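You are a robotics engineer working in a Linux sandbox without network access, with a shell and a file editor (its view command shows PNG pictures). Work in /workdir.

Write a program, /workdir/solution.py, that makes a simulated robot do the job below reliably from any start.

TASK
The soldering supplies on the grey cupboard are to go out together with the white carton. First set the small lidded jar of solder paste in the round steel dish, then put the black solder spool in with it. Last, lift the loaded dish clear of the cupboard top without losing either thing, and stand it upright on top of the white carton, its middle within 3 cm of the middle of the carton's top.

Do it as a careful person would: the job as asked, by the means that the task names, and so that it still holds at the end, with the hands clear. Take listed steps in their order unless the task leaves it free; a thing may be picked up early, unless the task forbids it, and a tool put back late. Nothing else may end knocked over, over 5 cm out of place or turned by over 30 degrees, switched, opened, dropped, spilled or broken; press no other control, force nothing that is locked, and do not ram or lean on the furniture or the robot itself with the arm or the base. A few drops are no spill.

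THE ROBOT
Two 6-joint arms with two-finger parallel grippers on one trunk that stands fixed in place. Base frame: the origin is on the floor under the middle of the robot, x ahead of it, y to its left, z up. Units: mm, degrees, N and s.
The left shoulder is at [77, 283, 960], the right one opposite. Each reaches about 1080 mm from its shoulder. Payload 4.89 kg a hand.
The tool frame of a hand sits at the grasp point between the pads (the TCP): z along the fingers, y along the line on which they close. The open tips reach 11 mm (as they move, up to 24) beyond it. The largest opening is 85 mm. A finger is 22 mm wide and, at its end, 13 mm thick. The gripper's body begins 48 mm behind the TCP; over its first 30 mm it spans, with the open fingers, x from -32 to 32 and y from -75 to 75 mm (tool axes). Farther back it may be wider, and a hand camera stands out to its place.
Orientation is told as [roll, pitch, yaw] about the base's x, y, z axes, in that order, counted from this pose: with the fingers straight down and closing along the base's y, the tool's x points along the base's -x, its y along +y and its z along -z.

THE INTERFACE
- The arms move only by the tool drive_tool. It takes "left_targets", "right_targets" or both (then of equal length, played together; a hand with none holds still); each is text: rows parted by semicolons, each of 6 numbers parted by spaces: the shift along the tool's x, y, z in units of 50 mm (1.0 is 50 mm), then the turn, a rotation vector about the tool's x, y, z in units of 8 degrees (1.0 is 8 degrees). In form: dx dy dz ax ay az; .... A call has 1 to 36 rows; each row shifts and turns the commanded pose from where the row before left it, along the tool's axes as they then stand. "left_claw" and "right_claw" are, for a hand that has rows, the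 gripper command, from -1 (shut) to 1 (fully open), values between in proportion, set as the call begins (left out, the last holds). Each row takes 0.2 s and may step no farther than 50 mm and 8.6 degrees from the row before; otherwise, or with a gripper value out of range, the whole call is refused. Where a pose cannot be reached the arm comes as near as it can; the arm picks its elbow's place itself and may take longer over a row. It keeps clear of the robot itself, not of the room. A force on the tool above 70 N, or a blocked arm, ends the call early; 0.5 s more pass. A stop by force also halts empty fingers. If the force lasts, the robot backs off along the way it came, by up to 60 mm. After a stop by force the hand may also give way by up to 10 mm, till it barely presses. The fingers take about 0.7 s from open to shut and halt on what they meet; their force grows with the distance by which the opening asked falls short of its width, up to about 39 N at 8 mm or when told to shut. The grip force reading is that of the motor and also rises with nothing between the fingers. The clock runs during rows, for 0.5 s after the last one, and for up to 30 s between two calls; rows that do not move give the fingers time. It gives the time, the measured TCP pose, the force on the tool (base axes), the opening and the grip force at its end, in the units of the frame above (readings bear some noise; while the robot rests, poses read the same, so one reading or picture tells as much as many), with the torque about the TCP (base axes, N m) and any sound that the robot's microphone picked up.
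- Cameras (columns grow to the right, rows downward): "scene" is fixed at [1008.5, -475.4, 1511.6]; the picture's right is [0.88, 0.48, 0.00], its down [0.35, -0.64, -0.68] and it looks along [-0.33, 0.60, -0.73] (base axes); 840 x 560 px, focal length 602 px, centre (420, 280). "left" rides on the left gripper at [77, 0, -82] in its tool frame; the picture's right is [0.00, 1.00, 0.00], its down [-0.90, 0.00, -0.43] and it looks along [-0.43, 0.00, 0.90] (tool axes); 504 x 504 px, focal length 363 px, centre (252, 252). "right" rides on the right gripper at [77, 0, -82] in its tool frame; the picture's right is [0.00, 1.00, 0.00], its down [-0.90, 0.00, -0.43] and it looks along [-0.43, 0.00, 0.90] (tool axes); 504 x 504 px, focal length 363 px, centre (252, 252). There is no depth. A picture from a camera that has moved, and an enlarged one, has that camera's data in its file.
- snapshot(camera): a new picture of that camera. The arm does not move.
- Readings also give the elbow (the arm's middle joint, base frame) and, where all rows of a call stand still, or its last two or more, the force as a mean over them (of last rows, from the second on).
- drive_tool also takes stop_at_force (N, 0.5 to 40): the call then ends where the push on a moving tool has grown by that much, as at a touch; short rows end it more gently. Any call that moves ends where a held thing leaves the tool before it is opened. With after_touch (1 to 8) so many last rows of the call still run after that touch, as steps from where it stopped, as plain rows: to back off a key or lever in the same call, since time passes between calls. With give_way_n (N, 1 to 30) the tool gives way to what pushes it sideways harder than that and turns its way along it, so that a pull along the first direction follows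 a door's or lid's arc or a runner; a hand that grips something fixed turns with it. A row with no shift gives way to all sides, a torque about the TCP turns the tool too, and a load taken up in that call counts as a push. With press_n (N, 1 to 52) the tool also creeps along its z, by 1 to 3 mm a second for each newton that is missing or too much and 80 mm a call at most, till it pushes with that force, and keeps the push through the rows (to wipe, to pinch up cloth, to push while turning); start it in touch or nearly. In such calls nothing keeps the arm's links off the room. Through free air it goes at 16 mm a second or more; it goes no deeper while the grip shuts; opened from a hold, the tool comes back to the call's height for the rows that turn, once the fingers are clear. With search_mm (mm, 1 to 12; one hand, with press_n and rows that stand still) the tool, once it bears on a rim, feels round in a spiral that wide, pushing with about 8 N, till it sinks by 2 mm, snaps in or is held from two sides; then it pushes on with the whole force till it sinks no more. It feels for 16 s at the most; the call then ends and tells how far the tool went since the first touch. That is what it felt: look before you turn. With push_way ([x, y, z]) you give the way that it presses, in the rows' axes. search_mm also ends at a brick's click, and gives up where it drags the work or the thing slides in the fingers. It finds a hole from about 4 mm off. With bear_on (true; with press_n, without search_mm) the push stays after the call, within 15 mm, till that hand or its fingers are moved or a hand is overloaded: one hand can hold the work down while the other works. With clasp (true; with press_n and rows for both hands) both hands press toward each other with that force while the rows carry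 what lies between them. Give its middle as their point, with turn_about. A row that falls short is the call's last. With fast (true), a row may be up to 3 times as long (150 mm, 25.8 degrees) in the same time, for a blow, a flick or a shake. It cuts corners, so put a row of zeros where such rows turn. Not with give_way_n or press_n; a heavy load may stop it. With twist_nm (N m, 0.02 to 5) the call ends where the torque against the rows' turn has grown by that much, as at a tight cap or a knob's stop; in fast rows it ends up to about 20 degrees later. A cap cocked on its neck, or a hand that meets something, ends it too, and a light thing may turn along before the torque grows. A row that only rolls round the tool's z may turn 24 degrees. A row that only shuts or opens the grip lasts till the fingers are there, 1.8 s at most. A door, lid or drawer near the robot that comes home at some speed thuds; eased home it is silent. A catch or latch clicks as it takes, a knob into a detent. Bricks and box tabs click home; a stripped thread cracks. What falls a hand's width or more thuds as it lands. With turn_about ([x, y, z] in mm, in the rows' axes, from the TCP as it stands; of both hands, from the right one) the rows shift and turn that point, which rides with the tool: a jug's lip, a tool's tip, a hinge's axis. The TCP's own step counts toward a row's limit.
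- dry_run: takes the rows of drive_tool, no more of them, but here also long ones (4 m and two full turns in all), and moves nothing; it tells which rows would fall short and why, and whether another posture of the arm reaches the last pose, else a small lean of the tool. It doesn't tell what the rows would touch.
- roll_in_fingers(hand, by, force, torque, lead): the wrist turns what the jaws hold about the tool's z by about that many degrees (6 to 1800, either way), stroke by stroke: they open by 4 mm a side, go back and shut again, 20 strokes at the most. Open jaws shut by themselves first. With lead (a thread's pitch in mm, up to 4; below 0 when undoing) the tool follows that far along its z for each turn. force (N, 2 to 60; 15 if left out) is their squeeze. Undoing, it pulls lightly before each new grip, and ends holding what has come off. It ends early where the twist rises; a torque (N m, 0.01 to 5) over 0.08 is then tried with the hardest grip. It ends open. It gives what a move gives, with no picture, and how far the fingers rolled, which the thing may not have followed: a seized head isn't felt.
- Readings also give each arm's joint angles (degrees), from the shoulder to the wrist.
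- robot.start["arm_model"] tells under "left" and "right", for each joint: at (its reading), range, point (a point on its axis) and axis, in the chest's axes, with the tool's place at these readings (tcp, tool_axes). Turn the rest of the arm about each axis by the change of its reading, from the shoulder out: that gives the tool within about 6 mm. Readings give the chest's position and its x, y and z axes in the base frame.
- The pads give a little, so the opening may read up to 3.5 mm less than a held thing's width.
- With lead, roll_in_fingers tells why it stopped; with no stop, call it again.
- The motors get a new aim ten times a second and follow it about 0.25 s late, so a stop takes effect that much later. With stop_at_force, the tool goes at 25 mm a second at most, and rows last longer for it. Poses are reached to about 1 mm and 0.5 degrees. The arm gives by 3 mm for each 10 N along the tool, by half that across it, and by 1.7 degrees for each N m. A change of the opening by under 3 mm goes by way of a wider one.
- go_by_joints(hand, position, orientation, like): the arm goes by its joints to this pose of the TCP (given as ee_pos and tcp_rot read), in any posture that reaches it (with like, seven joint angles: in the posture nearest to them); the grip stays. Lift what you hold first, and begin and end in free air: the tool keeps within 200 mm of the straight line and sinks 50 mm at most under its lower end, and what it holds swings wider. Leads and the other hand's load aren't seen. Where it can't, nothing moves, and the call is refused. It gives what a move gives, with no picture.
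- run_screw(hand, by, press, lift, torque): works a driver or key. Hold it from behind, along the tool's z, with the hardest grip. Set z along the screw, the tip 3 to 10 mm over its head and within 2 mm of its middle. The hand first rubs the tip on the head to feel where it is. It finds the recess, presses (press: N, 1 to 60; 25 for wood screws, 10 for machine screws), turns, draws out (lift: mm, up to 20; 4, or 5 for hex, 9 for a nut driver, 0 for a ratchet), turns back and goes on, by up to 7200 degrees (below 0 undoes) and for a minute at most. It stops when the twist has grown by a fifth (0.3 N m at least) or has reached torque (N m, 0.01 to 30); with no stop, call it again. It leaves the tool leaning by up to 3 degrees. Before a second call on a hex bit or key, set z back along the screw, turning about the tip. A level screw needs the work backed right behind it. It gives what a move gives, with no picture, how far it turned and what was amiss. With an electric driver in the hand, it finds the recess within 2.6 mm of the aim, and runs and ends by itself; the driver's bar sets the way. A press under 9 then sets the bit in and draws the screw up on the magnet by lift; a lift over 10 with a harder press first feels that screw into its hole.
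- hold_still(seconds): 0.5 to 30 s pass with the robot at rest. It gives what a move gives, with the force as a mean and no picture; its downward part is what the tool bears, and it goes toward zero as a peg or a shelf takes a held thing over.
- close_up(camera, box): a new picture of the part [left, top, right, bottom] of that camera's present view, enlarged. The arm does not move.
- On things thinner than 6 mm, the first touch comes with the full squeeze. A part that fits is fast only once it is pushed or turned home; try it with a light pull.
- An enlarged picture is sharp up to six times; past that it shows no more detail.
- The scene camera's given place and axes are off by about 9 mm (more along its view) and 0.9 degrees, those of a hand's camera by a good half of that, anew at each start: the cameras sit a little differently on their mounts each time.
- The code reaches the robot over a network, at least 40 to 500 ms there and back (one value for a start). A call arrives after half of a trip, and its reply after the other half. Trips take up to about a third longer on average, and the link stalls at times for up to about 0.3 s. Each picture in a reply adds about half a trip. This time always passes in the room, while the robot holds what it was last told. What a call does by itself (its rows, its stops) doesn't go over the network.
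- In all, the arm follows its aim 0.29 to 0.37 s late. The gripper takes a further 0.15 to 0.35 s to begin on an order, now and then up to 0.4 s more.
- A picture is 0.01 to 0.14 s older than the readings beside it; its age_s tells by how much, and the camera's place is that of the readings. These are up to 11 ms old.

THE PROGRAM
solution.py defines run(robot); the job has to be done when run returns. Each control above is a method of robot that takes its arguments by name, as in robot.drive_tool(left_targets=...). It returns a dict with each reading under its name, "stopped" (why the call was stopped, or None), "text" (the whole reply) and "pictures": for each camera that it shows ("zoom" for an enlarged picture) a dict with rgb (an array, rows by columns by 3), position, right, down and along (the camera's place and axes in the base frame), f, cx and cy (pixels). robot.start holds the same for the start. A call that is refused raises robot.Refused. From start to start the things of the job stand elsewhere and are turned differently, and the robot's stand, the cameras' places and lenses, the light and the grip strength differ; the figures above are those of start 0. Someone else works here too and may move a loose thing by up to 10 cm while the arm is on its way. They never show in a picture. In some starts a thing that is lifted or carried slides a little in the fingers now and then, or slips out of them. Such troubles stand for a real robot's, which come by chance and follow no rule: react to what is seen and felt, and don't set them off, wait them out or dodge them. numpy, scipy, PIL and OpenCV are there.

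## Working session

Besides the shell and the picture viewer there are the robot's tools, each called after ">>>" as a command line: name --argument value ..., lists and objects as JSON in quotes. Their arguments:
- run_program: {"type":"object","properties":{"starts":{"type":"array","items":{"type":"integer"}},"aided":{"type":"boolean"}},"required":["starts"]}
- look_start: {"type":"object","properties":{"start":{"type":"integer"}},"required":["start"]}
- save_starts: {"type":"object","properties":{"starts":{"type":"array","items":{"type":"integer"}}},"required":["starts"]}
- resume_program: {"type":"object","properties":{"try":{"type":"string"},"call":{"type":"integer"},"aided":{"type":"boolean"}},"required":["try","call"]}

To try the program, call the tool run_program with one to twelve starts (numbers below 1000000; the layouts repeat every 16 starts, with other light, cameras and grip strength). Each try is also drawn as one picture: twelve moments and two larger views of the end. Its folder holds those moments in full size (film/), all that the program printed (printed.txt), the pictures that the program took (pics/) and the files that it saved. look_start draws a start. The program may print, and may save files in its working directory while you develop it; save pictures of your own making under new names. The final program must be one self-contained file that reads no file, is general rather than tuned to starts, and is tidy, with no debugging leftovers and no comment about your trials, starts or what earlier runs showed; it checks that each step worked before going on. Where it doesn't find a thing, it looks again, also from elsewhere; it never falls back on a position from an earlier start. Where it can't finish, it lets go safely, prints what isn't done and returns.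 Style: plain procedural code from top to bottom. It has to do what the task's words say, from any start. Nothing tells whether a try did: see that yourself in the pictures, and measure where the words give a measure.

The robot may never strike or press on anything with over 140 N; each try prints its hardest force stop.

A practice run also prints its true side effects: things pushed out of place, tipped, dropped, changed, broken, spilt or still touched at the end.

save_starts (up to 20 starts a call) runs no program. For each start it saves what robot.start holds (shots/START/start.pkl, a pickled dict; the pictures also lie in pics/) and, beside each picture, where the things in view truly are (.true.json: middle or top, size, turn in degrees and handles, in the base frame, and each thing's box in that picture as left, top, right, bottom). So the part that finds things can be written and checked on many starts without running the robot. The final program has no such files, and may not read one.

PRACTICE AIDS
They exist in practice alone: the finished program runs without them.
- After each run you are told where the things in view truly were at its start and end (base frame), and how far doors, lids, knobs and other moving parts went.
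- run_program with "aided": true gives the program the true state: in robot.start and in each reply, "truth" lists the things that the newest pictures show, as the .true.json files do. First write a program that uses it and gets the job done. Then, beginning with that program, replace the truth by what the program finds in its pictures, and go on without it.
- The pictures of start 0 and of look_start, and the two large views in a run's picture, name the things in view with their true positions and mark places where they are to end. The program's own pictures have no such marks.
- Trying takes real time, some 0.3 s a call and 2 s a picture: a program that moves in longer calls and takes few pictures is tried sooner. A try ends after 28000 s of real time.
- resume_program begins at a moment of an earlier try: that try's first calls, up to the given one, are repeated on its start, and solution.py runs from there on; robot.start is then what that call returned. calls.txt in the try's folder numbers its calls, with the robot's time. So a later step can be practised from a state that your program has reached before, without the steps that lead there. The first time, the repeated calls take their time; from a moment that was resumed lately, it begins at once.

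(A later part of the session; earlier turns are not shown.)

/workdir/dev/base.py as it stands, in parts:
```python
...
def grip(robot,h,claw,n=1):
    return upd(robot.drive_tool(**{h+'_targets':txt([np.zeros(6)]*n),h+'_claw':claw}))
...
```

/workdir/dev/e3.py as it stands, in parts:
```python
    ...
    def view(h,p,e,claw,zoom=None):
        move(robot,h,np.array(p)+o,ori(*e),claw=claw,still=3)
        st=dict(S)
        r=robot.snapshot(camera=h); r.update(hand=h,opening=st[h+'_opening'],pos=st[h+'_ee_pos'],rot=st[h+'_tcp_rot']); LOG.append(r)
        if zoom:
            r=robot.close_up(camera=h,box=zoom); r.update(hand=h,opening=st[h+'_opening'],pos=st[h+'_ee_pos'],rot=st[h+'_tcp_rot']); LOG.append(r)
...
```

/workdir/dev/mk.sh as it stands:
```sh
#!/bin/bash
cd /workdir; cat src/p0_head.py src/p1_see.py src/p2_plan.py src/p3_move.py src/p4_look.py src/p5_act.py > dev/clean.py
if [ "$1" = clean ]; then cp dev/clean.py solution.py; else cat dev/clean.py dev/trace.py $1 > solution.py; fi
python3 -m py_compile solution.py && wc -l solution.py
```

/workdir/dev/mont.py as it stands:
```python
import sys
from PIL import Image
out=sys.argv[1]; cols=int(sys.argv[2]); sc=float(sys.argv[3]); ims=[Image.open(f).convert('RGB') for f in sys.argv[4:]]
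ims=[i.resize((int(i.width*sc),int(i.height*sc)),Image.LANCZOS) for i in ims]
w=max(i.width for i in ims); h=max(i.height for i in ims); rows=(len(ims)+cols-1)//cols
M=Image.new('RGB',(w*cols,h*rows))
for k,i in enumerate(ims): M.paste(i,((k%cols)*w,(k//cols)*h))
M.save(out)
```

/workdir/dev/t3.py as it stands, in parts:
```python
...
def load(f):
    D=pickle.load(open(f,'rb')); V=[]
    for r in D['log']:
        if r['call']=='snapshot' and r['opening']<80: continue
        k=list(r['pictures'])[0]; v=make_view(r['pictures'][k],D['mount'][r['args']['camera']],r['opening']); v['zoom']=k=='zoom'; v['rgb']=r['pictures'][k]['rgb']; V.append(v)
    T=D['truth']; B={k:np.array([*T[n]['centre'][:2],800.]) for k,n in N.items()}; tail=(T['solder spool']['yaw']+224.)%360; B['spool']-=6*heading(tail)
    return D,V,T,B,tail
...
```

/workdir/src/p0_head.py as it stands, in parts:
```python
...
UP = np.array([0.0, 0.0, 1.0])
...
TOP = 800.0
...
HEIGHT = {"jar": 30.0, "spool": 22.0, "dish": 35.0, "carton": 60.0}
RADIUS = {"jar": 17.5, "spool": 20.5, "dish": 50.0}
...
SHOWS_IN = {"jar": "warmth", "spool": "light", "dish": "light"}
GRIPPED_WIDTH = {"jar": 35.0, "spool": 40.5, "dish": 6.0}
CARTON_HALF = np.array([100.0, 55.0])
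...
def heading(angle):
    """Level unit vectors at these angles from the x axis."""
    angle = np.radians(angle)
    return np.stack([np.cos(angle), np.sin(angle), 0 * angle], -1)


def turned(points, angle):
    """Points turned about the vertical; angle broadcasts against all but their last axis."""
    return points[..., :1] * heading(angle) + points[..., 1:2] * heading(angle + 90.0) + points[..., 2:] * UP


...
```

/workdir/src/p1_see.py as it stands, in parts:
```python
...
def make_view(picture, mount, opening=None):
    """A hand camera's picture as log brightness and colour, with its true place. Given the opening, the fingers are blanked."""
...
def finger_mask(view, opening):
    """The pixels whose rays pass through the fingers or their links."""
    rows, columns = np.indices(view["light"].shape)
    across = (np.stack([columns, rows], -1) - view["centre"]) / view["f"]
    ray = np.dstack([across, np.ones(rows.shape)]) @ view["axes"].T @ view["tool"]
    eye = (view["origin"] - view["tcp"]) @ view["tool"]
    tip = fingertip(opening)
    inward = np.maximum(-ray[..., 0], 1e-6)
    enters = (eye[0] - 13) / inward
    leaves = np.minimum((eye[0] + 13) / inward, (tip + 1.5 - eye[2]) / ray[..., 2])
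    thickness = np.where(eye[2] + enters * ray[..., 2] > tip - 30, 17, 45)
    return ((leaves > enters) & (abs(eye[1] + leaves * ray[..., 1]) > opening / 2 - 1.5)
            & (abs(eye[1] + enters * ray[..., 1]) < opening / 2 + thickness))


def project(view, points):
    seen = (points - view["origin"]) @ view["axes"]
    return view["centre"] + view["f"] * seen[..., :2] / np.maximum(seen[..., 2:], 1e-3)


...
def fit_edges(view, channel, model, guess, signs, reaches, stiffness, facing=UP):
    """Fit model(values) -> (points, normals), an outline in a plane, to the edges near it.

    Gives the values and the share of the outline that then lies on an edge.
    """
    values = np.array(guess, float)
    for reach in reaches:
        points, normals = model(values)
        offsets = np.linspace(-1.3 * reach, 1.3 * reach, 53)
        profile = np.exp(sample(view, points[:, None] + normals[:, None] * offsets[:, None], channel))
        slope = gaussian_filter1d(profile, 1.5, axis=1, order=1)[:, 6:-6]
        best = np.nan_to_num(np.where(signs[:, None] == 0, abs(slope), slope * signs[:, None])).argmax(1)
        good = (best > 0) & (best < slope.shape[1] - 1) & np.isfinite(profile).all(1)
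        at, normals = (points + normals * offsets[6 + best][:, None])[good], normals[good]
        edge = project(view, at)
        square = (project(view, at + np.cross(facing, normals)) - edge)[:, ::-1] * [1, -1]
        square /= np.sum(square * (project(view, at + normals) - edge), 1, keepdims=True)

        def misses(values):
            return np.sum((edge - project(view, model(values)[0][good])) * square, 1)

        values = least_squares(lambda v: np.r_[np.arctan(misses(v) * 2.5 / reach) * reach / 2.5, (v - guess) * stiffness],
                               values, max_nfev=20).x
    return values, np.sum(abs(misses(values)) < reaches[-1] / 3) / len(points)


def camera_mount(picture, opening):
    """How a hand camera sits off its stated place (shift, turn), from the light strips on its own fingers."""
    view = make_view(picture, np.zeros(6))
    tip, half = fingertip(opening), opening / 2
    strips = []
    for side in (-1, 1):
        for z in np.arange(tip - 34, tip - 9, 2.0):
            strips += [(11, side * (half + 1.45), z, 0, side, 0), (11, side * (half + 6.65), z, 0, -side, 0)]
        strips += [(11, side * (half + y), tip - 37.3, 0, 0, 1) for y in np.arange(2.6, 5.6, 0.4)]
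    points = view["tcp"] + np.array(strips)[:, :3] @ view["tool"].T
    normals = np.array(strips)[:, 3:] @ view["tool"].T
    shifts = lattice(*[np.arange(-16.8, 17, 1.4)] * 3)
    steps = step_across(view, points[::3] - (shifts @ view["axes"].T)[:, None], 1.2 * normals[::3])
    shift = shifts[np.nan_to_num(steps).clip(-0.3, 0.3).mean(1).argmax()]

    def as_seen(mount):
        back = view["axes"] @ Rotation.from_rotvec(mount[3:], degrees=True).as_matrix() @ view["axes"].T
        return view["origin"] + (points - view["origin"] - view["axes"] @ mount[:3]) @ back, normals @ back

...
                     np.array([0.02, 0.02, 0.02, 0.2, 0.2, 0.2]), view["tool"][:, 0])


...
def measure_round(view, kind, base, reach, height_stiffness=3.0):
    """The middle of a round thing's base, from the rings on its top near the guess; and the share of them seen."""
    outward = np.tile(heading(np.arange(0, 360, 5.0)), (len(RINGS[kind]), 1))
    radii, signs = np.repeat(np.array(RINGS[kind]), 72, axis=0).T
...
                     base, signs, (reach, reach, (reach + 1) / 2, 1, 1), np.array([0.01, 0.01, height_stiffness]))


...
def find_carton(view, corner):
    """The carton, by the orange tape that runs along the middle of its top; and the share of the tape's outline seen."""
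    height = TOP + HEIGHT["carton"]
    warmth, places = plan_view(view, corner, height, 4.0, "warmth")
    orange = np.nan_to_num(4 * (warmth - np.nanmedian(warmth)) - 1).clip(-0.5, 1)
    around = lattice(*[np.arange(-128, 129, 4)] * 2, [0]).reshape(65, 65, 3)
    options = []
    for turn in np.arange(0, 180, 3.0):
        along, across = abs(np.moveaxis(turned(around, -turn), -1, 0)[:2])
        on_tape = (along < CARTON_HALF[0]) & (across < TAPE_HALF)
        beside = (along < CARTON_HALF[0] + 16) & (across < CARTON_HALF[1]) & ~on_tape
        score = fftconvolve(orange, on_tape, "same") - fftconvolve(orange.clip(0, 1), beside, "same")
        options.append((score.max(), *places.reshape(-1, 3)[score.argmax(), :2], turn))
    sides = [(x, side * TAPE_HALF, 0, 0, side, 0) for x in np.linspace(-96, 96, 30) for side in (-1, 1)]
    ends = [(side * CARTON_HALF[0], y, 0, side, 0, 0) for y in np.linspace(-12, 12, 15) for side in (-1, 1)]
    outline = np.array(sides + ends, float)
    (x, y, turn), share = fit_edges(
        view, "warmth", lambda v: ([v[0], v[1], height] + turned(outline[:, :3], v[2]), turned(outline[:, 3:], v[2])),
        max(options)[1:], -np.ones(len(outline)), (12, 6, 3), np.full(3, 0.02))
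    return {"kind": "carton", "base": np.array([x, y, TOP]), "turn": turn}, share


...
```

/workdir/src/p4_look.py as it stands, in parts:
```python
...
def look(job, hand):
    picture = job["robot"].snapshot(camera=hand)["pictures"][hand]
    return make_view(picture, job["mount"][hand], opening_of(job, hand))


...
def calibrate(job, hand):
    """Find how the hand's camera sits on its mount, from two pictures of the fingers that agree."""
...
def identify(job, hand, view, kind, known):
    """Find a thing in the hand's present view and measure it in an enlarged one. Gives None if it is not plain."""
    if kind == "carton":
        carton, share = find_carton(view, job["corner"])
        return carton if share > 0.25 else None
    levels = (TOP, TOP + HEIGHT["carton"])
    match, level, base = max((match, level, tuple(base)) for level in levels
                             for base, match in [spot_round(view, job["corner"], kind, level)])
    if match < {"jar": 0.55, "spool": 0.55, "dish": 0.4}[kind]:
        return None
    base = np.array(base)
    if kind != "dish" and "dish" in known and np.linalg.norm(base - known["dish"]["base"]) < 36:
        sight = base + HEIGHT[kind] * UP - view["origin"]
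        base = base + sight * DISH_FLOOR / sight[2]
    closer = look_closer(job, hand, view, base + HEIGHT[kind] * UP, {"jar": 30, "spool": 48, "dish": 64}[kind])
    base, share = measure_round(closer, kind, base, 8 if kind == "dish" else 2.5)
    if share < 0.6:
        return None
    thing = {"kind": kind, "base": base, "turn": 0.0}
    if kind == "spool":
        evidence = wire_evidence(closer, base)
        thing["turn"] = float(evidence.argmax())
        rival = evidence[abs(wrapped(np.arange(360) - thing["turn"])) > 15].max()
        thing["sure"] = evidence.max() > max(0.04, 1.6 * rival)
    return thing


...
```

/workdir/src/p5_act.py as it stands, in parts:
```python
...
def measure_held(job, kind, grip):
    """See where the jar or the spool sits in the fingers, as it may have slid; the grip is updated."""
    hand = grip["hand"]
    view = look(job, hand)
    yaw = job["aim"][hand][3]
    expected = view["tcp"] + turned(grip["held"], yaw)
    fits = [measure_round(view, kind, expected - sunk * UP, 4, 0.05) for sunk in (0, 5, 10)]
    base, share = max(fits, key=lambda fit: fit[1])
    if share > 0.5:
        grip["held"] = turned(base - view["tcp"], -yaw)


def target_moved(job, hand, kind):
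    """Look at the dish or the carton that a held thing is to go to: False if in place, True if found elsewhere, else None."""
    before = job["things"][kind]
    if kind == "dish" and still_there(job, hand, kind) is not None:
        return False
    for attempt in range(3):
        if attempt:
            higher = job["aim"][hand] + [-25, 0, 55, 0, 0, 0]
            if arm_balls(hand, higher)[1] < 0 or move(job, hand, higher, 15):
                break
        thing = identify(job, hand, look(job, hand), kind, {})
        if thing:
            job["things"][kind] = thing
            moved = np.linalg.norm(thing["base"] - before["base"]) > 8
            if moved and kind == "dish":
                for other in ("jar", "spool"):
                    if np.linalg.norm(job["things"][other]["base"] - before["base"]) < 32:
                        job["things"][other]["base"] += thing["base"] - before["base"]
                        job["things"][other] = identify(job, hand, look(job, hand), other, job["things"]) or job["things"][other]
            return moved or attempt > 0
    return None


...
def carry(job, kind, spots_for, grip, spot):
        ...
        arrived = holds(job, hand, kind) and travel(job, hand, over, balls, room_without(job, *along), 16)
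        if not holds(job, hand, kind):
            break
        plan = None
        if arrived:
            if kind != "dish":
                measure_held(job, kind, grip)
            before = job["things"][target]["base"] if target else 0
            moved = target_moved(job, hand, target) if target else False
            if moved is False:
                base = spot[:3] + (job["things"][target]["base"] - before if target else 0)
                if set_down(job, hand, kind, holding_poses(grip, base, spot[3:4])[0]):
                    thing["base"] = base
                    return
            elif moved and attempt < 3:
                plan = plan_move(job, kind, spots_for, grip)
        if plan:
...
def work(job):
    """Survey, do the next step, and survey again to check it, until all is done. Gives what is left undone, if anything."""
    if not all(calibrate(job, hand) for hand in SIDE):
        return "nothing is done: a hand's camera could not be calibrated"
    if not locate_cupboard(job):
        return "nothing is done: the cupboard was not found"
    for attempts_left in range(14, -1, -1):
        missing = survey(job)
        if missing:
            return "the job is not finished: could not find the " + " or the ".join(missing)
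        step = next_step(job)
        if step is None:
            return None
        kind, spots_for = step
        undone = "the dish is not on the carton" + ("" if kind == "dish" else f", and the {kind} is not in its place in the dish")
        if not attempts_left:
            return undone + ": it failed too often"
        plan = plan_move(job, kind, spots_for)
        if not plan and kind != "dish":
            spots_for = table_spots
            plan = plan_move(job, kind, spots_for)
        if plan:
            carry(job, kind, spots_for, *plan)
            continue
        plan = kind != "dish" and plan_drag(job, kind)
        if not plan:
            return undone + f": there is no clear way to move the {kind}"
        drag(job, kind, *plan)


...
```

```bash
cd /workdir; sed -n 1,135p runs/011_start48/trace.txt | cut -c1-210 | grep -v 'spot_round\|find_carton\|identify carton'
```

```text
  0.0    drive left [596.2, 352.5, 1127.8] [0.0, 0.0, 0.0] F [-1.0, -0.2, -0.1] open 44.5 
  1.6    TRUTH ('jar', [920.0, 150.0, 814.0], -90.0, 0) ('dish', [834.0, 44.0, 818.0], 55.0, 0) ('spool', [844.0, 171.0, 815.0], -29.0, 0) ('screens', [830.0, -140.0, 830.0], -90.0, 0)
  1.6    drive left [596.2, 352.5, 1127.8] [0.0, 0.0, 0.0] F [0.2, 0.1, 0.1] open 64.2 
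  4.0    TRUTH ('jar', [920.0, 150.0, 814.0], -90.0, 0) ('dish', [834.0, 44.0, 818.0], 55.0, 0) ('spool', [844.0, 171.0, 815.0], -29.0, 0) ('screens', [830.0, -140.0, 830.0], -90.0, 0)
  4.0 calibrate left -> True 
  4.0    drive right [569.9, -181.9, 1050.8] [0.0, 0.0, 0.0] F [-0.1, -0.1, -0.3] open 43.5 
  7.1    TRUTH ('jar', [920.0, 150.0, 814.0], -90.0, 0) ('dish', [834.0, 44.0, 818.0], 55.0, 0) ('spool', [844.0, 171.0, 815.0], -29.0, 0) ('screens', [830.0, -140.0, 830.0], -90.0, 0)
  7.1    drive right [569.9, -181.9, 1050.8] [0.0, 0.0, 0.0] F [0.4, 0.4, 0.1] open 63.7 
  9.9    TRUTH ('jar', [920.0, 150.0, 814.0], -90.0, 0) ('dish', [834.0, 44.0, 818.0], 55.0, 0) ('spool', [844.0, 171.0, 815.0], -29.0, 0) ('screens', [830.0, -140.0, 830.0], -90.0, 0)
  9.9 calibrate right -> True 
  9.9 find_corner  -> ([735.0 420.0 0.0] 0.13) (2s)
  9.9 find_corner  -> ([735.0 419.0 0.0] 0.12) 
 18.6    drive left [809.1, 68.0, 1048.3] [0.0, 0.1, 0.0] F [-0.7, -0.6, 1.0] open 85.2 
 21.5    TRUTH ('jar', [920.0, 150.0, 814.0], -90.0, 0) ('dish', [834.0, 44.0, 818.0], 55.0, 0) ('spool', [844.0, 171.0, 815.0], -29.0, 0) ('screens', [830.0, -140.0, 830.0], -90.0, 0)
 21.5 go_and_look [865.0 69.0 820.0] 340 0 -> (left .) 
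 21.5 find_corner  -> ([736.0 420.0 0.0] 0.09) 
 21.5 measure_round dish [832.0 41.0 800.0] -> ([835.0 44.0 800.0] 0.97) 
 21.5 identify dish -> {dish [835.0 44.0 800.0] 0.00} 
 21.5 measure_round jar [921.0 150.0 800.0] -> ([921.1 149.8 800.0] 1.00) 
 21.5 identify jar -> {jar [921.1 149.8 800.0] 0.00} 
 21.5 measure_round spool [851.0 173.0 800.0] -> ([851.4 173.1 800.0] 1.00) 
 21.5 identify spool -> {spool [851.4 173.1 800.0] 194.00 True} 
 21.5 survey  -> () 
 21.5 plan_move jar dish_spots -> ({left 0 -10 [-4.1 0.0 -34.4] 48.00 0.41 -10.00} [810.9 48.2 804.0 -10.0 0.0]) 
 29.8    drive left [924.3, 149.4, 875.5] [-0.1, -10.0, -10.0] F [-0.3, -0.6, 0.1] open 48.6 
 31.5    TRUTH ('jar', [920.0, 150.0, 814.0], -90.0, 0) ('dish', [834.0, 44.0, 818.0], 55.0, 0) ('spool', [844.0, 171.0, 815.0], -29.0, 0) ('screens', [830.0, -140.0, 830.0], -90.0, 0)
 31.5 measure_round jar [921.1 149.8 800.0] -> ([920.6 150.1 799.9] 1.00) 
 31.5 still_there jar -> [-0.5 0.3 -0.1] 
 35.5 settle  -> [0.3 -0.4 -0.3 0.0 0.0 0.0] 
 35.5    drive left [925.0, 148.9, 833.7] [-0.1, -9.9, -10.0] F [-0.8, 0.5, -0.5] open 48.6 
 40.4 settle  -> [-0.2 0.4 0.0 0.0 0.0 0.0] 
 40.4    drive left [924.6, 149.7, 834.2] [-0.1, -10.0, -10.0] F [-0.2, 1.0, 1.1] open 34.3 
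 42.9 take_hold jar -> True 
 47.6    TRUTH ('jar', [810.0, 49.0, 861.0], -90.0, 0) ('dish', [834.0, 44.0, 818.0], 55.0, 0) ('spool', [844.0, 171.0, 815.0], -29.0, 0) ('screens', [830.0, -140.0, 830.0], -90.0, 0)
 47.6 measure_round jar [810.6 48.8 847.1] -> ([811.0 48.7 846.5] 0.71) 
 47.6 measure_round jar [810.6 48.8 842.1] -> ([770.1 58.2 871.6] 0.22) 
 47.6 measure_round jar [810.6 48.8 837.1] -> ([796.2 52.3 851.1] 0.21) 
 47.6    TRUTH ('jar', [810.0, 49.0, 861.0], -90.0, 0) ('dish', [834.0, 44.0, 818.0], 55.0, 0) ('spool', [844.0, 171.0, 815.0], -29.0, 0) ('screens', [830.0, -140.0, 830.0], -90.0, 0)
 47.6 measure_round dish [835.0 44.0 800.0] -> ([834.4 43.9 800.0] 0.57) 
 47.6 still_there dish -> [-0.6 -0.0 0.0] 
 47.6 target_moved dish -> False 
 52.4 settle  -> [0.7 -0.4 -1.0 0.0 0.0 0.0] 
 52.4    drive left [813.9, 47.2, 844.7] [-0.1, -10.0, -10.0] F [-0.5, 0.1, -1.1] open 34.3 
 55.0 settle  -> [0.8 -0.1 -0.7 0.0 0.0 0.0] 
 55.0    drive left [813.9, 47.3, 838.4] [-0.1, -9.9, -10.0] F [0.2, 0.8, 0.9] open 34.3 stopped in row 7 (left hand): the force on the tool changed by as much as was asked; the c
 57.2    drive left [813.9, 47.3, 838.4] [-0.1, -9.9, -10.0] F [0.1, 0.1, 0.8] open 40.4 
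 60.7 set_down jar [814.0 47.5 839.1 -10.0 0.0 -10.0] -> True 
 63.0    drive left [811.5, 69.4, 1050.6] [0.2, -0.2, 0.1] F [0.6, -0.9, -0.4] open 85.0 
 65.8    TRUTH ('jar', [809.0, 48.0, 818.0], -90.0, 0) ('dish', [834.0, 43.0, 818.0], 55.0, 0) ('spool', [844.0, 171.0, 815.0], -29.0, 0) ('screens', [830.0, -140.0, 830.0], -90.0, 0)
 65.8 go_and_look [866.0 70.0 820.0] 340 0 -> (left .) 
 65.8 measure_round dish [832.0 41.0 800.0] -> ([834.5 43.7 800.0] 0.89) 
 65.8 identify dish -> {dish [834.5 43.7 800.0] 0.00} 
 65.8 measure_round jar [809.9 48.3 804.0] -> ([809.8 48.1 804.0] 1.00) 
 65.8 identify jar -> {jar [809.8 48.1 804.0] 0.00} 
 65.8 measure_round spool [851.0 173.0 800.0] -> ([851.1 173.2 800.0] 1.00) 
 65.8 identify spool -> {spool [851.1 173.2 800.0] 194.00 True} 
 65.8 survey  -> () 
 65.8 plan_move spool dish_spots -> ({left 0 0 [5.5 0.0 -29.7] 53.50 0.41 -20.00} [852.2 46.8 804.0 10.0 0.0]) (3s)
 74.6    drive left [847.3, 175.1, 871.0] [0.0, -0.1, -20.1] F [-0.6, -0.1, -0.7] open 53.9 
 76.4    TRUTH ('jar', [809.0, 48.0, 818.0], -90.0, 0) ('dish', [834.0, 43.0, 818.0], 55.0, 0) ('spool', [844.0, 171.0, 815.0], -29.0, 0) ('screens', [830.0, -140.0, 830.0], -90.0, 0)
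 76.4 measure_round spool [851.1 173.2 800.0] -> ([850.5 173.0 799.9] 0.99) 
 76.4 still_there spool -> [-0.6 -0.2 -0.1] 
 79.5 settle  -> [-1.3 0.5 0.1 0.0 0.0 0.0] 
 79.5    drive left [844.5, 175.5, 830.2] [0.0, -0.1, -20.1] F [-0.6, 0.2, -0.3] open 53.9 
 85.4 settle  -> [0.1 -0.1 0.1 0.0 0.0 0.0] 
 85.4    drive left [845.8, 174.6, 830.3] [0.0, -0.1, -20.1] F [-0.4, 0.7, -0.1] open 40.6 
 87.7 take_hold spool -> True 
 92.3    TRUTH ('jar', [809.0, 48.0, 818.0], -90.0, 0) ('dish', [834.0, 43.0, 818.0], 55.0, 0) ('spool', [847.0, 41.0, 860.0], 1.0, 0) ('screens', [830.0, -140.0, 830.0], -90.0, 0)
 92.3 measure_round spool [853.1 46.1 845.9] -> ([852.9 46.1 845.0] 0.81) 
 92.3 measure_round spool [853.1 46.1 840.9] -> ([853.0 46.1 845.0] 0.81) 
 92.3 measure_round spool [853.1 46.1 835.9] -> ([851.2 45.9 836.7] 0.28) 
 92.3    TRUTH ('jar', [809.0, 48.0, 818.0], -90.0, 0) ('dish', [834.0, 43.0, 818.0], 55.0, 0) ('spool', [847.0, 41.0, 861.0], 1.0, 0) ('screens', [830.0, -140.0, 830.0], -90.0, 0)
 92.3 measure_round dish [834.5 43.7 800.0] -> ([834.2 43.9 800.0] 0.50) 
 92.3 still_there dish -> [-0.3 0.2 0.0] 
 92.3 target_moved dish -> False 
 97.2 settle  -> [0.0 1.7 -0.5 0.0 0.0 0.0] 
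 97.2    drive left [847.2, 46.2, 840.5] [0.1, 0.1, 10.2] F [-0.6, -0.5, 0.1] open 40.6 
 99.5 settle  -> [-0.5 1.7 -0.4 0.0 0.0 0.0] 
 99.5    drive left [847.2, 46.0, 834.5] [0.1, 0.0, 10.2] F [0.5, -0.6, 0.4] open 40.6 stopped in row 6 (left hand): the force on the tool changed by as much as was asked; the c
101.7    drive left [847.0, 47.1, 834.5] [0.1, 0.0, 10.2] F [0.5, 0.0, 0.5] open 46.3 
105.2 set_down spool [846.7 46.2 834.6 10.0 0.0 0.0] -> True 
107.2    drive left [808.3, 71.4, 1050.8] [-0.3, -0.1, -0.2] F [0.1, 0.6, 0.1] open 85.2 
110.1    TRUTH ('jar', [810.0, 49.0, 818.0], -89.0, 0) ('dish', [834.0, 45.0, 818.0], 55.0, 0) ('spool', [847.0, 44.0, 819.0], 2.0, 0) ('screens', [830.0, -140.0, 830.0], -90.0, 0)
110.1 go_and_look [866.0 70.0 820.0] 340 0 -> (left .) 
110.1 measure_round dish [833.0 42.0 800.0] -> ([835.4 45.1 800.0] 0.92) 
110.1 identify dish -> {dish [835.4 45.1 800.0] 0.00} 
110.1 measure_round jar [810.9 49.3 804.0] -> ([810.6 49.1 804.0] 1.00) 
110.1 identify jar -> {jar [810.6 49.1 804.0] 0.00} 
110.1 measure_round spool [853.4 49.3 804.0] -> ([853.3 49.2 804.0] 1.00) 
110.1 identify spool -> {spool [853.3 49.2 804.0] 227.00 True} 
110.1 survey  -> () 
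110.1 plan_move dish carton_spots -> ({left -8.30 -10 [2.2 -48.0 -36.6] 19.00 0.04 10.00} [830.5 -140.6 860.0 10.0 0.0]) 
117.0    drive left [822.0, 100.0, 879.7] [-8.3, -10.2, 11.3] F [0.7, -0.6, -0.3] open 18.9 
118.9    TRUTH ('jar', [810.0, 49.0, 818.0], -89.0, 0) ('dish', [834.0, 45.0, 818.0], 55.0, 0) ('spool', [847.0, 44.0, 819.0], 2.0, 0) ('screens', [830.0, -140.0, 830.0], -90.0, 0)
118.9 measure_round dish [835.4 45.1 800.0] -> ([835.1 45.1 800.1] 0.65) 
118.9 still_there dish -> [-0.3 -0.0 0.0] 
122.0 settle  -> [0.8 -1.7 -0.5 0.0 0.0 0.0] 
122.0    drive left [825.4, 91.1, 836.7] [-8.3, -10.2, 11.3] F [0.4, 0.9, -0.2] open 18.9 
126.9 settle  -> [0.6 -0.6 -0.2 0.0 0.0 0.0] 
126.9    drive left [825.4, 92.0, 837.2] [-8.5, -10.2, 11.4] F [0.2, 0.4, 0.6] open 4.0 
128.6 take_hold dish -> True 
134.3    TRUTH ('jar', [807.0, -136.0, 889.0], -87.0, 2) ('dish', [831.0, -139.0, 889.0], 57.0, 2) ('spool', [845.0, -138.0, 889.0], 4.0, 2) ('screens', [830.0, -140.0, 830.0], -90.0, 0)
137.3    TRUTH ('jar', [781.0, -135.0, 944.0], -87.0, 2) ('dish', [805.0, -138.0, 943.0], 57.0, 2) ('spool', [819.0, -138.0, 944.0], 4.0, 2) ('screens', [830.0, -140.0, 830.0], -90.0, 0)
137.3 target_moved carton -> True 
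137.3 plan_move dish carton_spots -> ({left -8.30 -10 [2.2 -48.0 -36.6] 19.00 0.04 10.00} [833.2 -16.7 860.0 10.0 0.0]) 
141.0    TRUTH ('jar', [808.0, -12.0, 888.0], -87.0, 2) ('dish', [833.0, -15.0, 888.0], 57.0, 2) ('spool', [846.0, -15.0, 888.0], 3.0, 2) ('screens', [830.0, -140.0, 830.0], -90.0, 0)
```

```bash
cd /workdir; ls runs/011_start48/pics | grep 'left.png' | sed -n 1,17p | tr '\n' ' '; python3 dev/mont.py dev/a.png 3 1 $(ls runs/011_start48/pics/*left.png | sed -n '5p;6p;10p;13p;14p;15p')
```

```text
000_left.png 002_left.png 004_left.png 016_left.png 023_left.png 035_left.png 036_left.png 050_left.png 058_left.png 070_left.png 071_left.png 085_left.png 093_left.png 104_left.png 106_left.png 108_left.png 111_left.png 
```

View /workdir/dev/a.png

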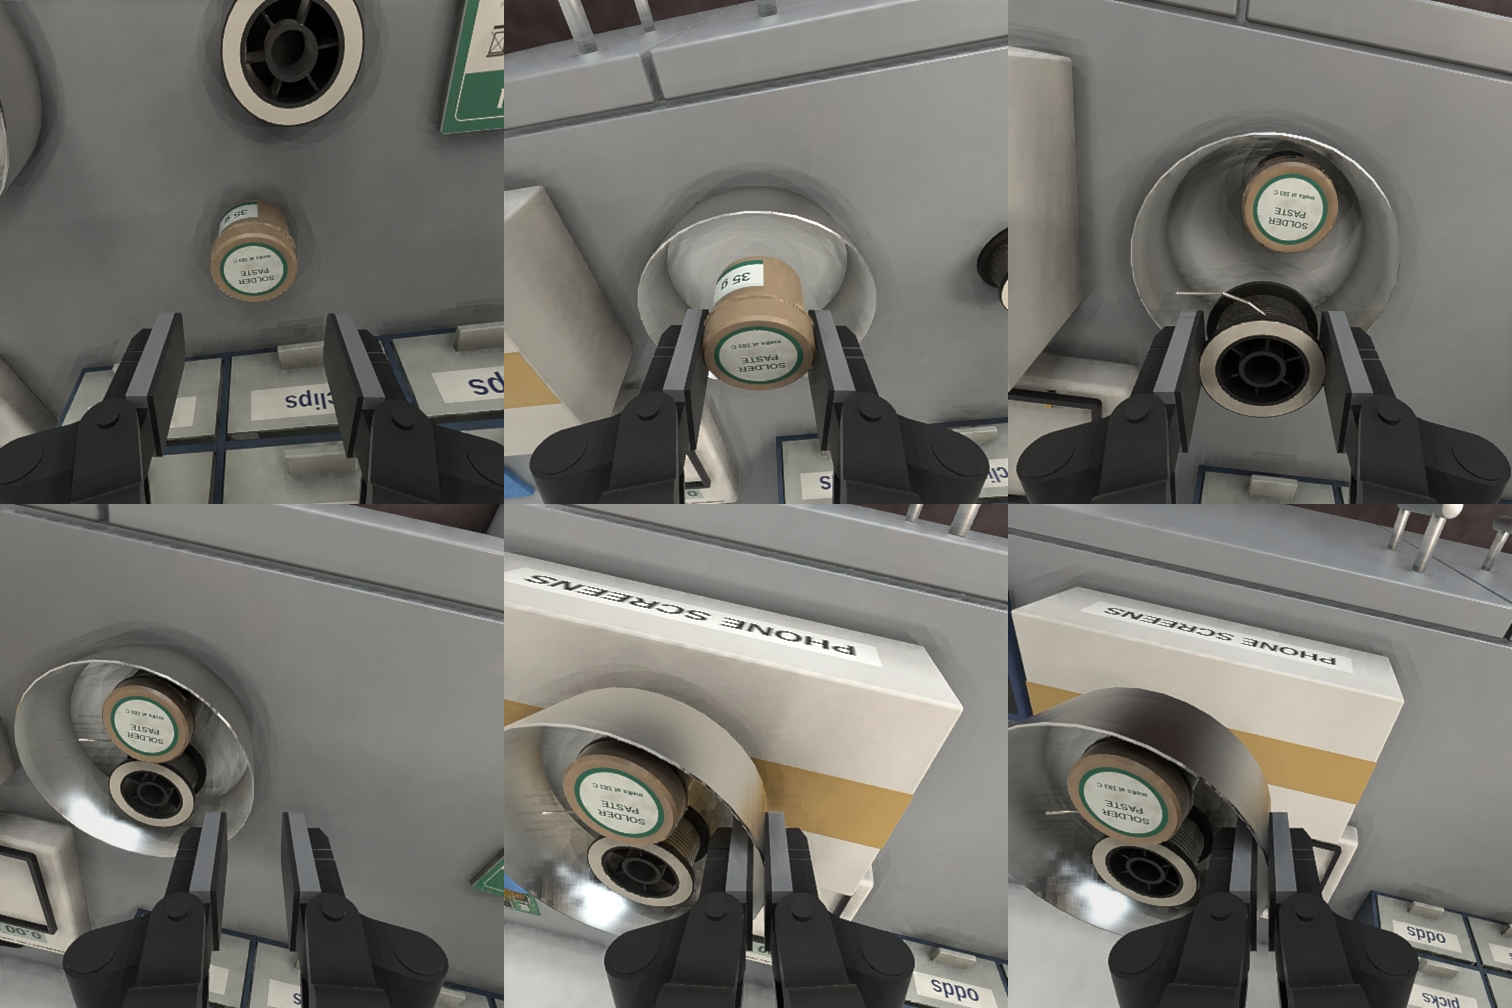

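```bash
cd /workdir; python3 - <<'E'
s=open('src/p1_see.py').read()
s=s.replace("Gives the values and the share of the outline that then lies on an edge.","Gives the values, and for each point of the outline whether it then lies on an edge.")
s=s.replace('''    return values, np.sum(abs(misses(values)) < reaches[-1] / 3) / len(points)''','''    good[good] = abs(misses(values)) < reaches[-1] / 3
    return values, good''')
s=s.replace('''    return fit_edges(view, "light", as_seen, np.r_[shift, 0, 0, 0], np.ones(len(points)), (2, 1.2, 0.8),
                     np.array([0.02, 0.02, 0.02, 0.2, 0.2, 0.2]), view["tool"][:, 0])''','''    mount, hits = fit_edges(view, "light", as_seen, np.r_[shift, 0, 0, 0], np.ones(len(points)), (2, 1.2, 0.8),
                            np.array([0.02, 0.02, 0.02, 0.2, 0.2, 0.2]), view["tool"][:, 0])
    return mount, hits.mean()''')
s=s.replace('''    return fit_edges(view, SHOWS_IN[kind], lambda at: (at + HEIGHT[kind] * UP + radii[:, None] * outward, outward),
                     base, signs, (reach, reach, (reach + 1) / 2, 1, 1), np.array([0.01, 0.01, height_stiffness]))''','''    base, hits = fit_edges(view, SHOWS_IN[kind], lambda at: (at + HEIGHT[kind] * UP + radii[:, None] * outward, outward),
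                           base, signs, (reach, reach, (reach + 1) / 2, 1, 1), np.array([0.01, 0.01, height_stiffness]))
    return base, hits.mean()''')
s=s.replace('''top; and the share of the tape's outline seen."""''','''top; None unless an end of it is plain."""''')
s=s.replace("(x, y, turn), share = fit_edges(","(x, y, turn), hits = fit_edges(")
s=s.replace('''    return {"kind": "carton", "base": np.array([x, y, TOP]), "turn": turn}, share''','''    on_sides, on_ends = (part.reshape(-1, 2).sum(0) for part in np.split(hits, [len(sides)]))
    if on_sides.min() < 4 or on_ends.max() < 9:
        return None
    return {"kind": "carton", "base": np.array([x, y, TOP]), "turn": turn}''')
s=s.replace('''def project(view''','''def blank_round(view, kind, base):
    """Blank a round thing out of the view."""
    rim = base + (RADIUS[kind] + 3) * heading(np.arange(0, 360, 10.0))
    outline = project(view, np.vstack([rim - 4 * UP, rim + (HEIGHT[kind] + 3) * UP])).clip(-5000, 5000)
    hidden = cv2.fillConvexPoly(np.zeros(view["light"].shape, np.uint8), cv2.convexHull(outline.astype(np.int32)), 1) > 0
    view["light"][hidden] = view["warmth"][hidden] = np.nan


def project(view''')
open('src/p1_see.py','w').write(s)
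s=open('src/p4_look.py').read()
s=s.replace('''        carton, share = find_carton(view, job["corner"])
        return carton if share > 0.25 else None''','''        return find_carton(view, job["corner"])''')
open('src/p4_look.py','w').write(s)
s=open('src/p0_head.py').read()
s=s.replace('"dish": 6.0}','"dish": 5.5}')
open('src/p0_head.py','w').write(s)
s=open('src/p5_act.py').read()
s=s.replace('def target_moved(job, hand, kind):','def target_moved(job, grip, kind):').replace('''    before = job["things"][kind]
    if kind == "dish" and''','''    hand, before = grip["hand"], job["things"][kind]
    if kind == "dish" and''').replace('''        thing = identify(job, hand, look(job, hand), kind, {})
''','''        view = look(job, hand)
        blank_round(view, job["holding"][1], view["tcp"] + turned(grip["held"], job["aim"][hand][3]))
        thing = identify(job, hand, view, kind, {})
''').replace('target_moved(job, hand, target)','target_moved(job, grip, target)').replace("range(14, -1, -1)","range(11, -1, -1)")
open('src/p5_act.py','w').write(s)
E
dev/mk.sh; cat > dev/t7.py <<'E'
import pickle,sys
exec(open('dev/clean.py').read())
np.set_printoptions(precision=1,suppress=True,linewidth=200)
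for run in ['011_start48','011_start49']:
  D=pickle.load(open(f'runs/{run}/log.pkl','rb')); n=0
  for r in D['log']:
    if r['call']=='snapshot' and r['opening']<8 and n<7:
        n+=1; h=r['args']['camera']; v=make_view(r['pictures'][h],D['mount'][h],r['opening']); d=[t for t in r['truth'] if t['name']=='steel dish'][0]
        blank_round(v,'dish',np.array(d['centre'])-18*UP); print(d['centre'],d['tilt'],find_carton(v,D['corner']))
E
python3 dev/t7.py
```

```text
1052 solution.py
[831.0, -139.0, 889.0] 2 None
[805.0, -138.0, 943.0] 2 {'kind': 'carton', 'base': array([ 831.8, -140. ,  800. ]), 'turn': np.float64(90.42603100175273)}
[833.0, -15.0, 888.0] 2 None
[807.0, -14.0, 944.0] 2 None
[783.0, -13.0, 999.0] 2 None
[832.0, -139.0, 887.0] 4 {'kind': 'carton', 'base': array([ 831. , -139.9,  800. ]), 'turn': np.float64(90.16348338444644)}
[806.0, -138.0, 942.0] 4 {'kind': 'carton', 'base': array([ 831.5, -139.9,  800. ]), 'turn': np.float64(90.30014178737052)}
[830.0, -189.0, 888.0] 1 None
[805.0, -191.0, 943.0] 1 None
[783.0, -191.0, 998.0] 1 None
[831.0, -190.0, 888.0] 1 None
[804.0, -188.0, 944.0] 1 None
[780.0, -190.0, 998.0] 1 None
[834.0, -188.0, 889.0] 1 None
```

```bash
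cd /workdir; cat > dev/t7.py <<'E'
import pickle,sys
exec(open('dev/clean.py').read())
np.set_printoptions(precision=1,suppress=True,linewidth=200)
_fe=fit_edges
def fit_edges(*a,**k):
    r=_fe(*a,**k); print('     ',np.array(a[3]),r[0],r[1][:60].reshape(-1,2).sum(0),r[1][60:].reshape(-1,2).sum(0)); return r
ims=[]
for run in ['011_start48','011_start49']:
  D=pickle.load(open(f'runs/{run}/log.pkl','rb')); n=0
  for r in D['log']:
    if r['call']=='snapshot' and r['opening']<8 and n<2:
        n+=1; h=r['args']['camera']; v=make_view(r['pictures'][h],D['mount'][h],r['opening']); d=[t for t in r['truth'] if t['name']=='steel dish'][0]
        blank_round(v,'dish',np.array(d['centre'])-18*UP); print(d['centre'],d['tilt'],find_carton(v,D['corner']))
        im=r['pictures'][h]['rgb'].copy(); im[np.isnan(v['light'])]//=3; ims.append(im)
cv2.imwrite('dev/a.png',cv2.resize(np.hstack(ims)[...,::-1],None,fx=.7,fy=.7))
E
python3 dev/t7.py
```

```text
      [ 830. -136.   90.] [ 831.4 -139.9   90.4] [3 7] [ 0 15]
[831.0, -139.0, 889.0] 2 None
      [ 834. -136.   90.] [ 831.8 -140.    90.4] [4 7] [ 0 15]
[805.0, -138.0, 943.0] 2 {'kind': 'carton', 'base': array([ 831.8, -140. ,  800. ]), 'turn': np.float64(90.42603100175273)}
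      [ 833. -187.   90.] [ 831.1 -190.4   90.2] [0 6] [ 0 11]
[830.0, -189.0, 888.0] 1 None
      [ 833. -191.   90.] [ 830.8 -190.7   90.3] [0 9] [12 15]
[805.0, -191.0, 943.0] 1 None
```

View /workdir/dev/a.png

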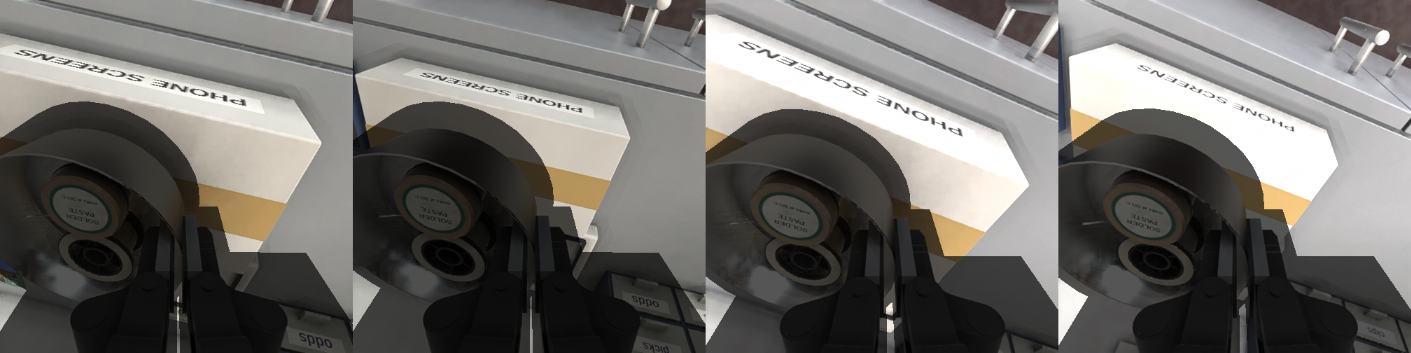

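```bash
cd /workdir; python3 - <<'E'
s=open('src/p1_see.py').read()
s=s.replace('''    on_sides, on_ends = (part.reshape(-1, 2).sum(0) for part in np.split(hits, [len(sides)]))
    if on_sides.min() < 4 or on_ends.max() < 9:''','''    if hits[:len(sides)].sum() < 5 or hits[len(sides):].reshape(-1, 2).sum(0).max() < 8:''')
s=s.replace("> tip - 30, 17, 45)","> tip - 36, 16, 45)")
open('src/p1_see.py','w').write(s)
s=open('src/p5_act.py').read()
s=s.replace("return moved or attempt > 0","return bool(moved)")
open('src/p5_act.py','w').write(s)
E
dev/mk.sh
cat > dev/tr.sh <<'E'
#!/bin/bash
# compact view of a trace
grep -v 'spot_round\|find_carton\|measure_round\|settle\|go_and_look\|survey  -> ()\|calibrate.*True\|find_corner\|identify\|TRUTH' /workdir/runs/$1/trace.txt | grep -v 'drive.*open [0-9.]* $' | sed 's/stopped in row \([0-9]*\) (.* hand): the force on the tool changed.*/touch \1/' | cut -c1-${2:-170}
E
chmod +x dev/tr.sh
```

```text
1051 solution.py
```

>>> run_program --starts '[50,51,52,53]' --aided true

```text
start 50: the program ran to its end; ended at 149 s after 115 calls; force stops 0; side effects: none; picture: runs/012_start50/film.png
truly, at the start (base frame, mm): solder paste jar middle [920.0, 150.0, 814.0], turned -90.0 degrees; steel dish middle [850.0, 50.0, 818.0], turned -90.0 degrees; solder spool middle [801.0, 176.0, 815.0], turned 179.0 degrees; sealed carton of phone screens middle [830.0, -140.0, 830.0], turned -90.0 degrees; new battery middle [850.0, 350.0, 802.0], turned -84.0 degrees; flat battery middle [850.0, 260.0, 802.0], turned -94.0 degrees; blue keypad phone middle [830.0, -310.0, 806.0], turned -90.0 degrees; lid middle [920.0, 150.0, 825.0], turned -90.0 degrees
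truly, at the end (base frame, mm): solder paste jar middle [808.0, -144.0, 878.0], turned -77.0 degrees; steel dish middle [832.0, -139.0, 878.0], turned -67.0 degrees; solder spool middle [841.0, -135.0, 879.0], turned -68.0 degrees; sealed carton of phone screens middle [830.0, -140.0, 830.0], turned -90.0 degrees
truly, parts that move: buzzers drawer slides from 0 (shut) to 113 (open) mm: 0 at the start, 0 to 0 on the way, 0 at the end; shields drawer slides from 0 (shut) to 113 (open) mm: -0 at the start, -0 to -0 on the way, -0 at the end; speakers drawer slides from 0 (shut) to 113 (open) mm: -0 at the start, -0 to -0 on the way, -0 at the end; flex strips drawer slides from 0 (shut) to 113 (open) mm: 0 at the start, 0 to 0 on the way, 0 at the end; sockets drawer slides from 0 (shut) to 113 (open) mm: -0 at the start, -0 to -0 on the way, -0 at the end; antennas drawer slides from 0 (shut) to 113 (open) mm: -0 at the start, -0 to -0 on the way, -0 at the end; picks drawer slides from 0 (shut) to 113 (open) mm: 0 at the start, 0 to 0 on the way, 0 at the end; sim trays drawer slides from 0 (shut) to 113 (open) mm: 0 at the start, 0 to 0 on the way, 0 at the end
The jar and the spool are in the dish, and the dish stands on the middle of the carton.

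start 51: the program ran to its end; ended at 271 s after 181 calls; force stops 0; side effects: none; picture: runs/012_start51/film.png
truly, at the start (base frame, mm): solder paste jar middle [920.0, 150.0, 814.0], turned -90.0 degrees; steel dish middle [805.0, 62.0, 818.0], turned 11.0 degrees; solder spool middle [962.0, 214.0, 815.0], turned 57.0 degrees; sealed carton of phone screens middle [830.0, -140.0, 830.0], turned -90.0 degrees; flat battery middle [850.0, 260.0, 802.0], turned -94.0 degrees; new battery middle [850.0, 350.0, 802.0], turned -84.0 degrees; blue keypad phone middle [830.0, -310.0, 806.0], turned -90.0 degrees; lid middle [920.0, 150.0, 825.0], turned -90.0 degrees
truly, at the end (base frame, mm): solder paste jar middle [805.0, -136.0, 878.0], turned -94.0 degrees; steel dish middle [830.0, -139.0, 878.0], turned 18.0 degrees; solder spool middle [840.0, -143.0, 879.0], turned 10.0 degrees; sealed carton of phone screens middle [830.0, -140.0, 830.0], turned -90.0 degrees
truly, parts that move: buzzers drawer slides from 0 (shut) to 113 (open) mm: 0 at the start, 0 to 0 on the way, 0 at the end; shields drawer slides from 0 (shut) to 113 (open) mm: -0 at the start, -0 to -0 on the way, -0 at the end; speakers drawer slides from 0 (shut) to 113 (open) mm: -0 at the start, -0 to -0 on the way, -0 at the end; flex strips drawer slides from 0 (shut) to 113 (open) mm: 0 at the start, 0 to 0 on the way, 0 at the end; sockets drawer slides from 0 (shut) to 113 (open) mm: -0 at the start, -0 to -0 on the way, -0 at the end; antennas drawer slides from 0 (shut) to 113 (open) mm: -0 at the start, -0 to -0 on the way, -0 at the end; picks drawer slides from 0 (shut) to 113 (open) mm: 0 at the start, 0 to 0 on the way, 0 at the end; sim trays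 drawer slides from 0 (shut) to 113 (open) mm: 0 at the start, 0 to 0 on the way, 0 at the end
The jar and the spool are in the dish, and the dish stands on the middle of the carton.

start 52: the program ran to its end; ended at 176 s after 108 calls; force stops 0; side effects: none; picture: runs/012_start52/film.png
truly, at the start (base frame, mm): solder paste jar middle [920.0, 150.0, 814.0], turned -90.0 degrees; steel dish middle [850.0, 50.0, 818.0], turned -90.0 degrees; solder spool middle [804.0, 183.0, 815.0], turned 176.0 degrees; sealed carton of phone screens middle [830.0, -140.0, 830.0], turned -90.0 degrees; flat battery middle [850.0, 260.0, 802.0], turned -94.0 degrees; new battery middle [850.0, 350.0, 802.0], turned -84.0 degrees
truly, at the end (base frame, mm): solder paste jar middle [813.0, -141.0, 878.0], turned -123.0 degrees; steel dish middle [833.0, -141.0, 878.0], turned -104.0 degrees; solder spool middle [846.0, -129.0, 879.0], turned -93.0 degrees; sealed carton of phone screens middle [830.0, -140.0, 830.0], turned -90.0 degrees
truly, parts that move: buzzers drawer slides from 0 (shut) to 113 (open) mm: 0 at the start, 0 to 0 on the way, 0 at the end; shields drawer slides from 0 (shut) to 113 (open) mm: -0 at the start, -0 to -0 on the way, -0 at the end; speakers drawer slides from 0 (shut) to 113 (open) mm: -0 at the start, -0 to -0 on the way, -0 at the end; flex strips drawer slides from 0 (shut) to 113 (open) mm: 0 at the start, 0 to 0 on the way, 0 at the end; sockets drawer slides from 0 (shut) to 113 (open) mm: -0 at the start, -0 to -0 on the way, -0 at the end; antennas drawer slides from 0 (shut) to 113 (open) mm: -0 at the start, -0 to -0 on the way, -0 at the end; picks drawer slides from 0 (shut) to 113 (open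) mm: 0 at the start, 0 to 0 on the way, 0 at the end; sim trays drawer slides from 0 (shut) to 113 (open) mm: 0 at the start, 0 to 0 on the way, 0 at the end
The jar and the spool are in the dish, and the dish stands on the middle of the carton.

start 53: the program ran to its end; ended at 197 s after 113 calls; force stops 0; side effects: none; picture: runs/012_start53/film.png
truly, at the start (base frame, mm): solder paste jar middle [920.0, 200.0, 814.0], turned -90.0 degrees; steel dish middle [807.0, 98.0, 818.0], turned 92.0 degrees; solder spool middle [851.0, 212.0, 815.0], turned 144.0 degrees; sealed carton of phone screens middle [822.0, -97.0, 830.0], turned -82.0 degrees; new battery middle [850.0, 400.0, 802.0], turned -84.0 degrees; flat battery middle [850.0, 310.0, 802.0], turned -94.0 degrees
truly, at the end (base frame, mm): solder paste jar middle [800.0, -96.0, 878.0], turned -77.0 degrees; steel dish middle [824.0, -95.0, 878.0], turned 104.0 degrees; solder spool middle [836.0, -98.0, 878.0], turned 16.0 degrees; sealed carton of phone screens middle [822.0, -97.0, 830.0], turned -82.0 degrees
truly, parts that move: buzzers drawer slides from 0 (shut) to 113 (open) mm: 0 at the start, 0 to 0 on the way, 0 at the end; shields drawer slides from 0 (shut) to 113 (open) mm: -0 at the start, -0 to -0 on the way, -0 at the end; speakers drawer slides from 0 (shut) to 113 (open) mm: -0 at the start, -0 to -0 on the way, -0 at the end; flex strips drawer slides from 0 (shut) to 113 (open) mm: 0 at the start, 0 to 0 on the way, 0 at the end; sockets drawer slides from 0 (shut) to 113 (open) mm: -0 at the start, -0 to -0 on the way, -0 at the end; antennas drawer slides from 0 (shut) to 113 (open) mm: -0 at the start, -0 to -0 on the way, -0 at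 the end; picks drawer slides from 0 (shut) to 113 (open) mm: 0 at the start, 0 to 0 on the way, 0 at the end; sim trays drawer slides from 0 (shut) to 113 (open) mm: 0 at the start, 0 to 0 on the way, 0 at the end
The jar and the spool are in the dish, and the dish stands on the middle of the carton.
```

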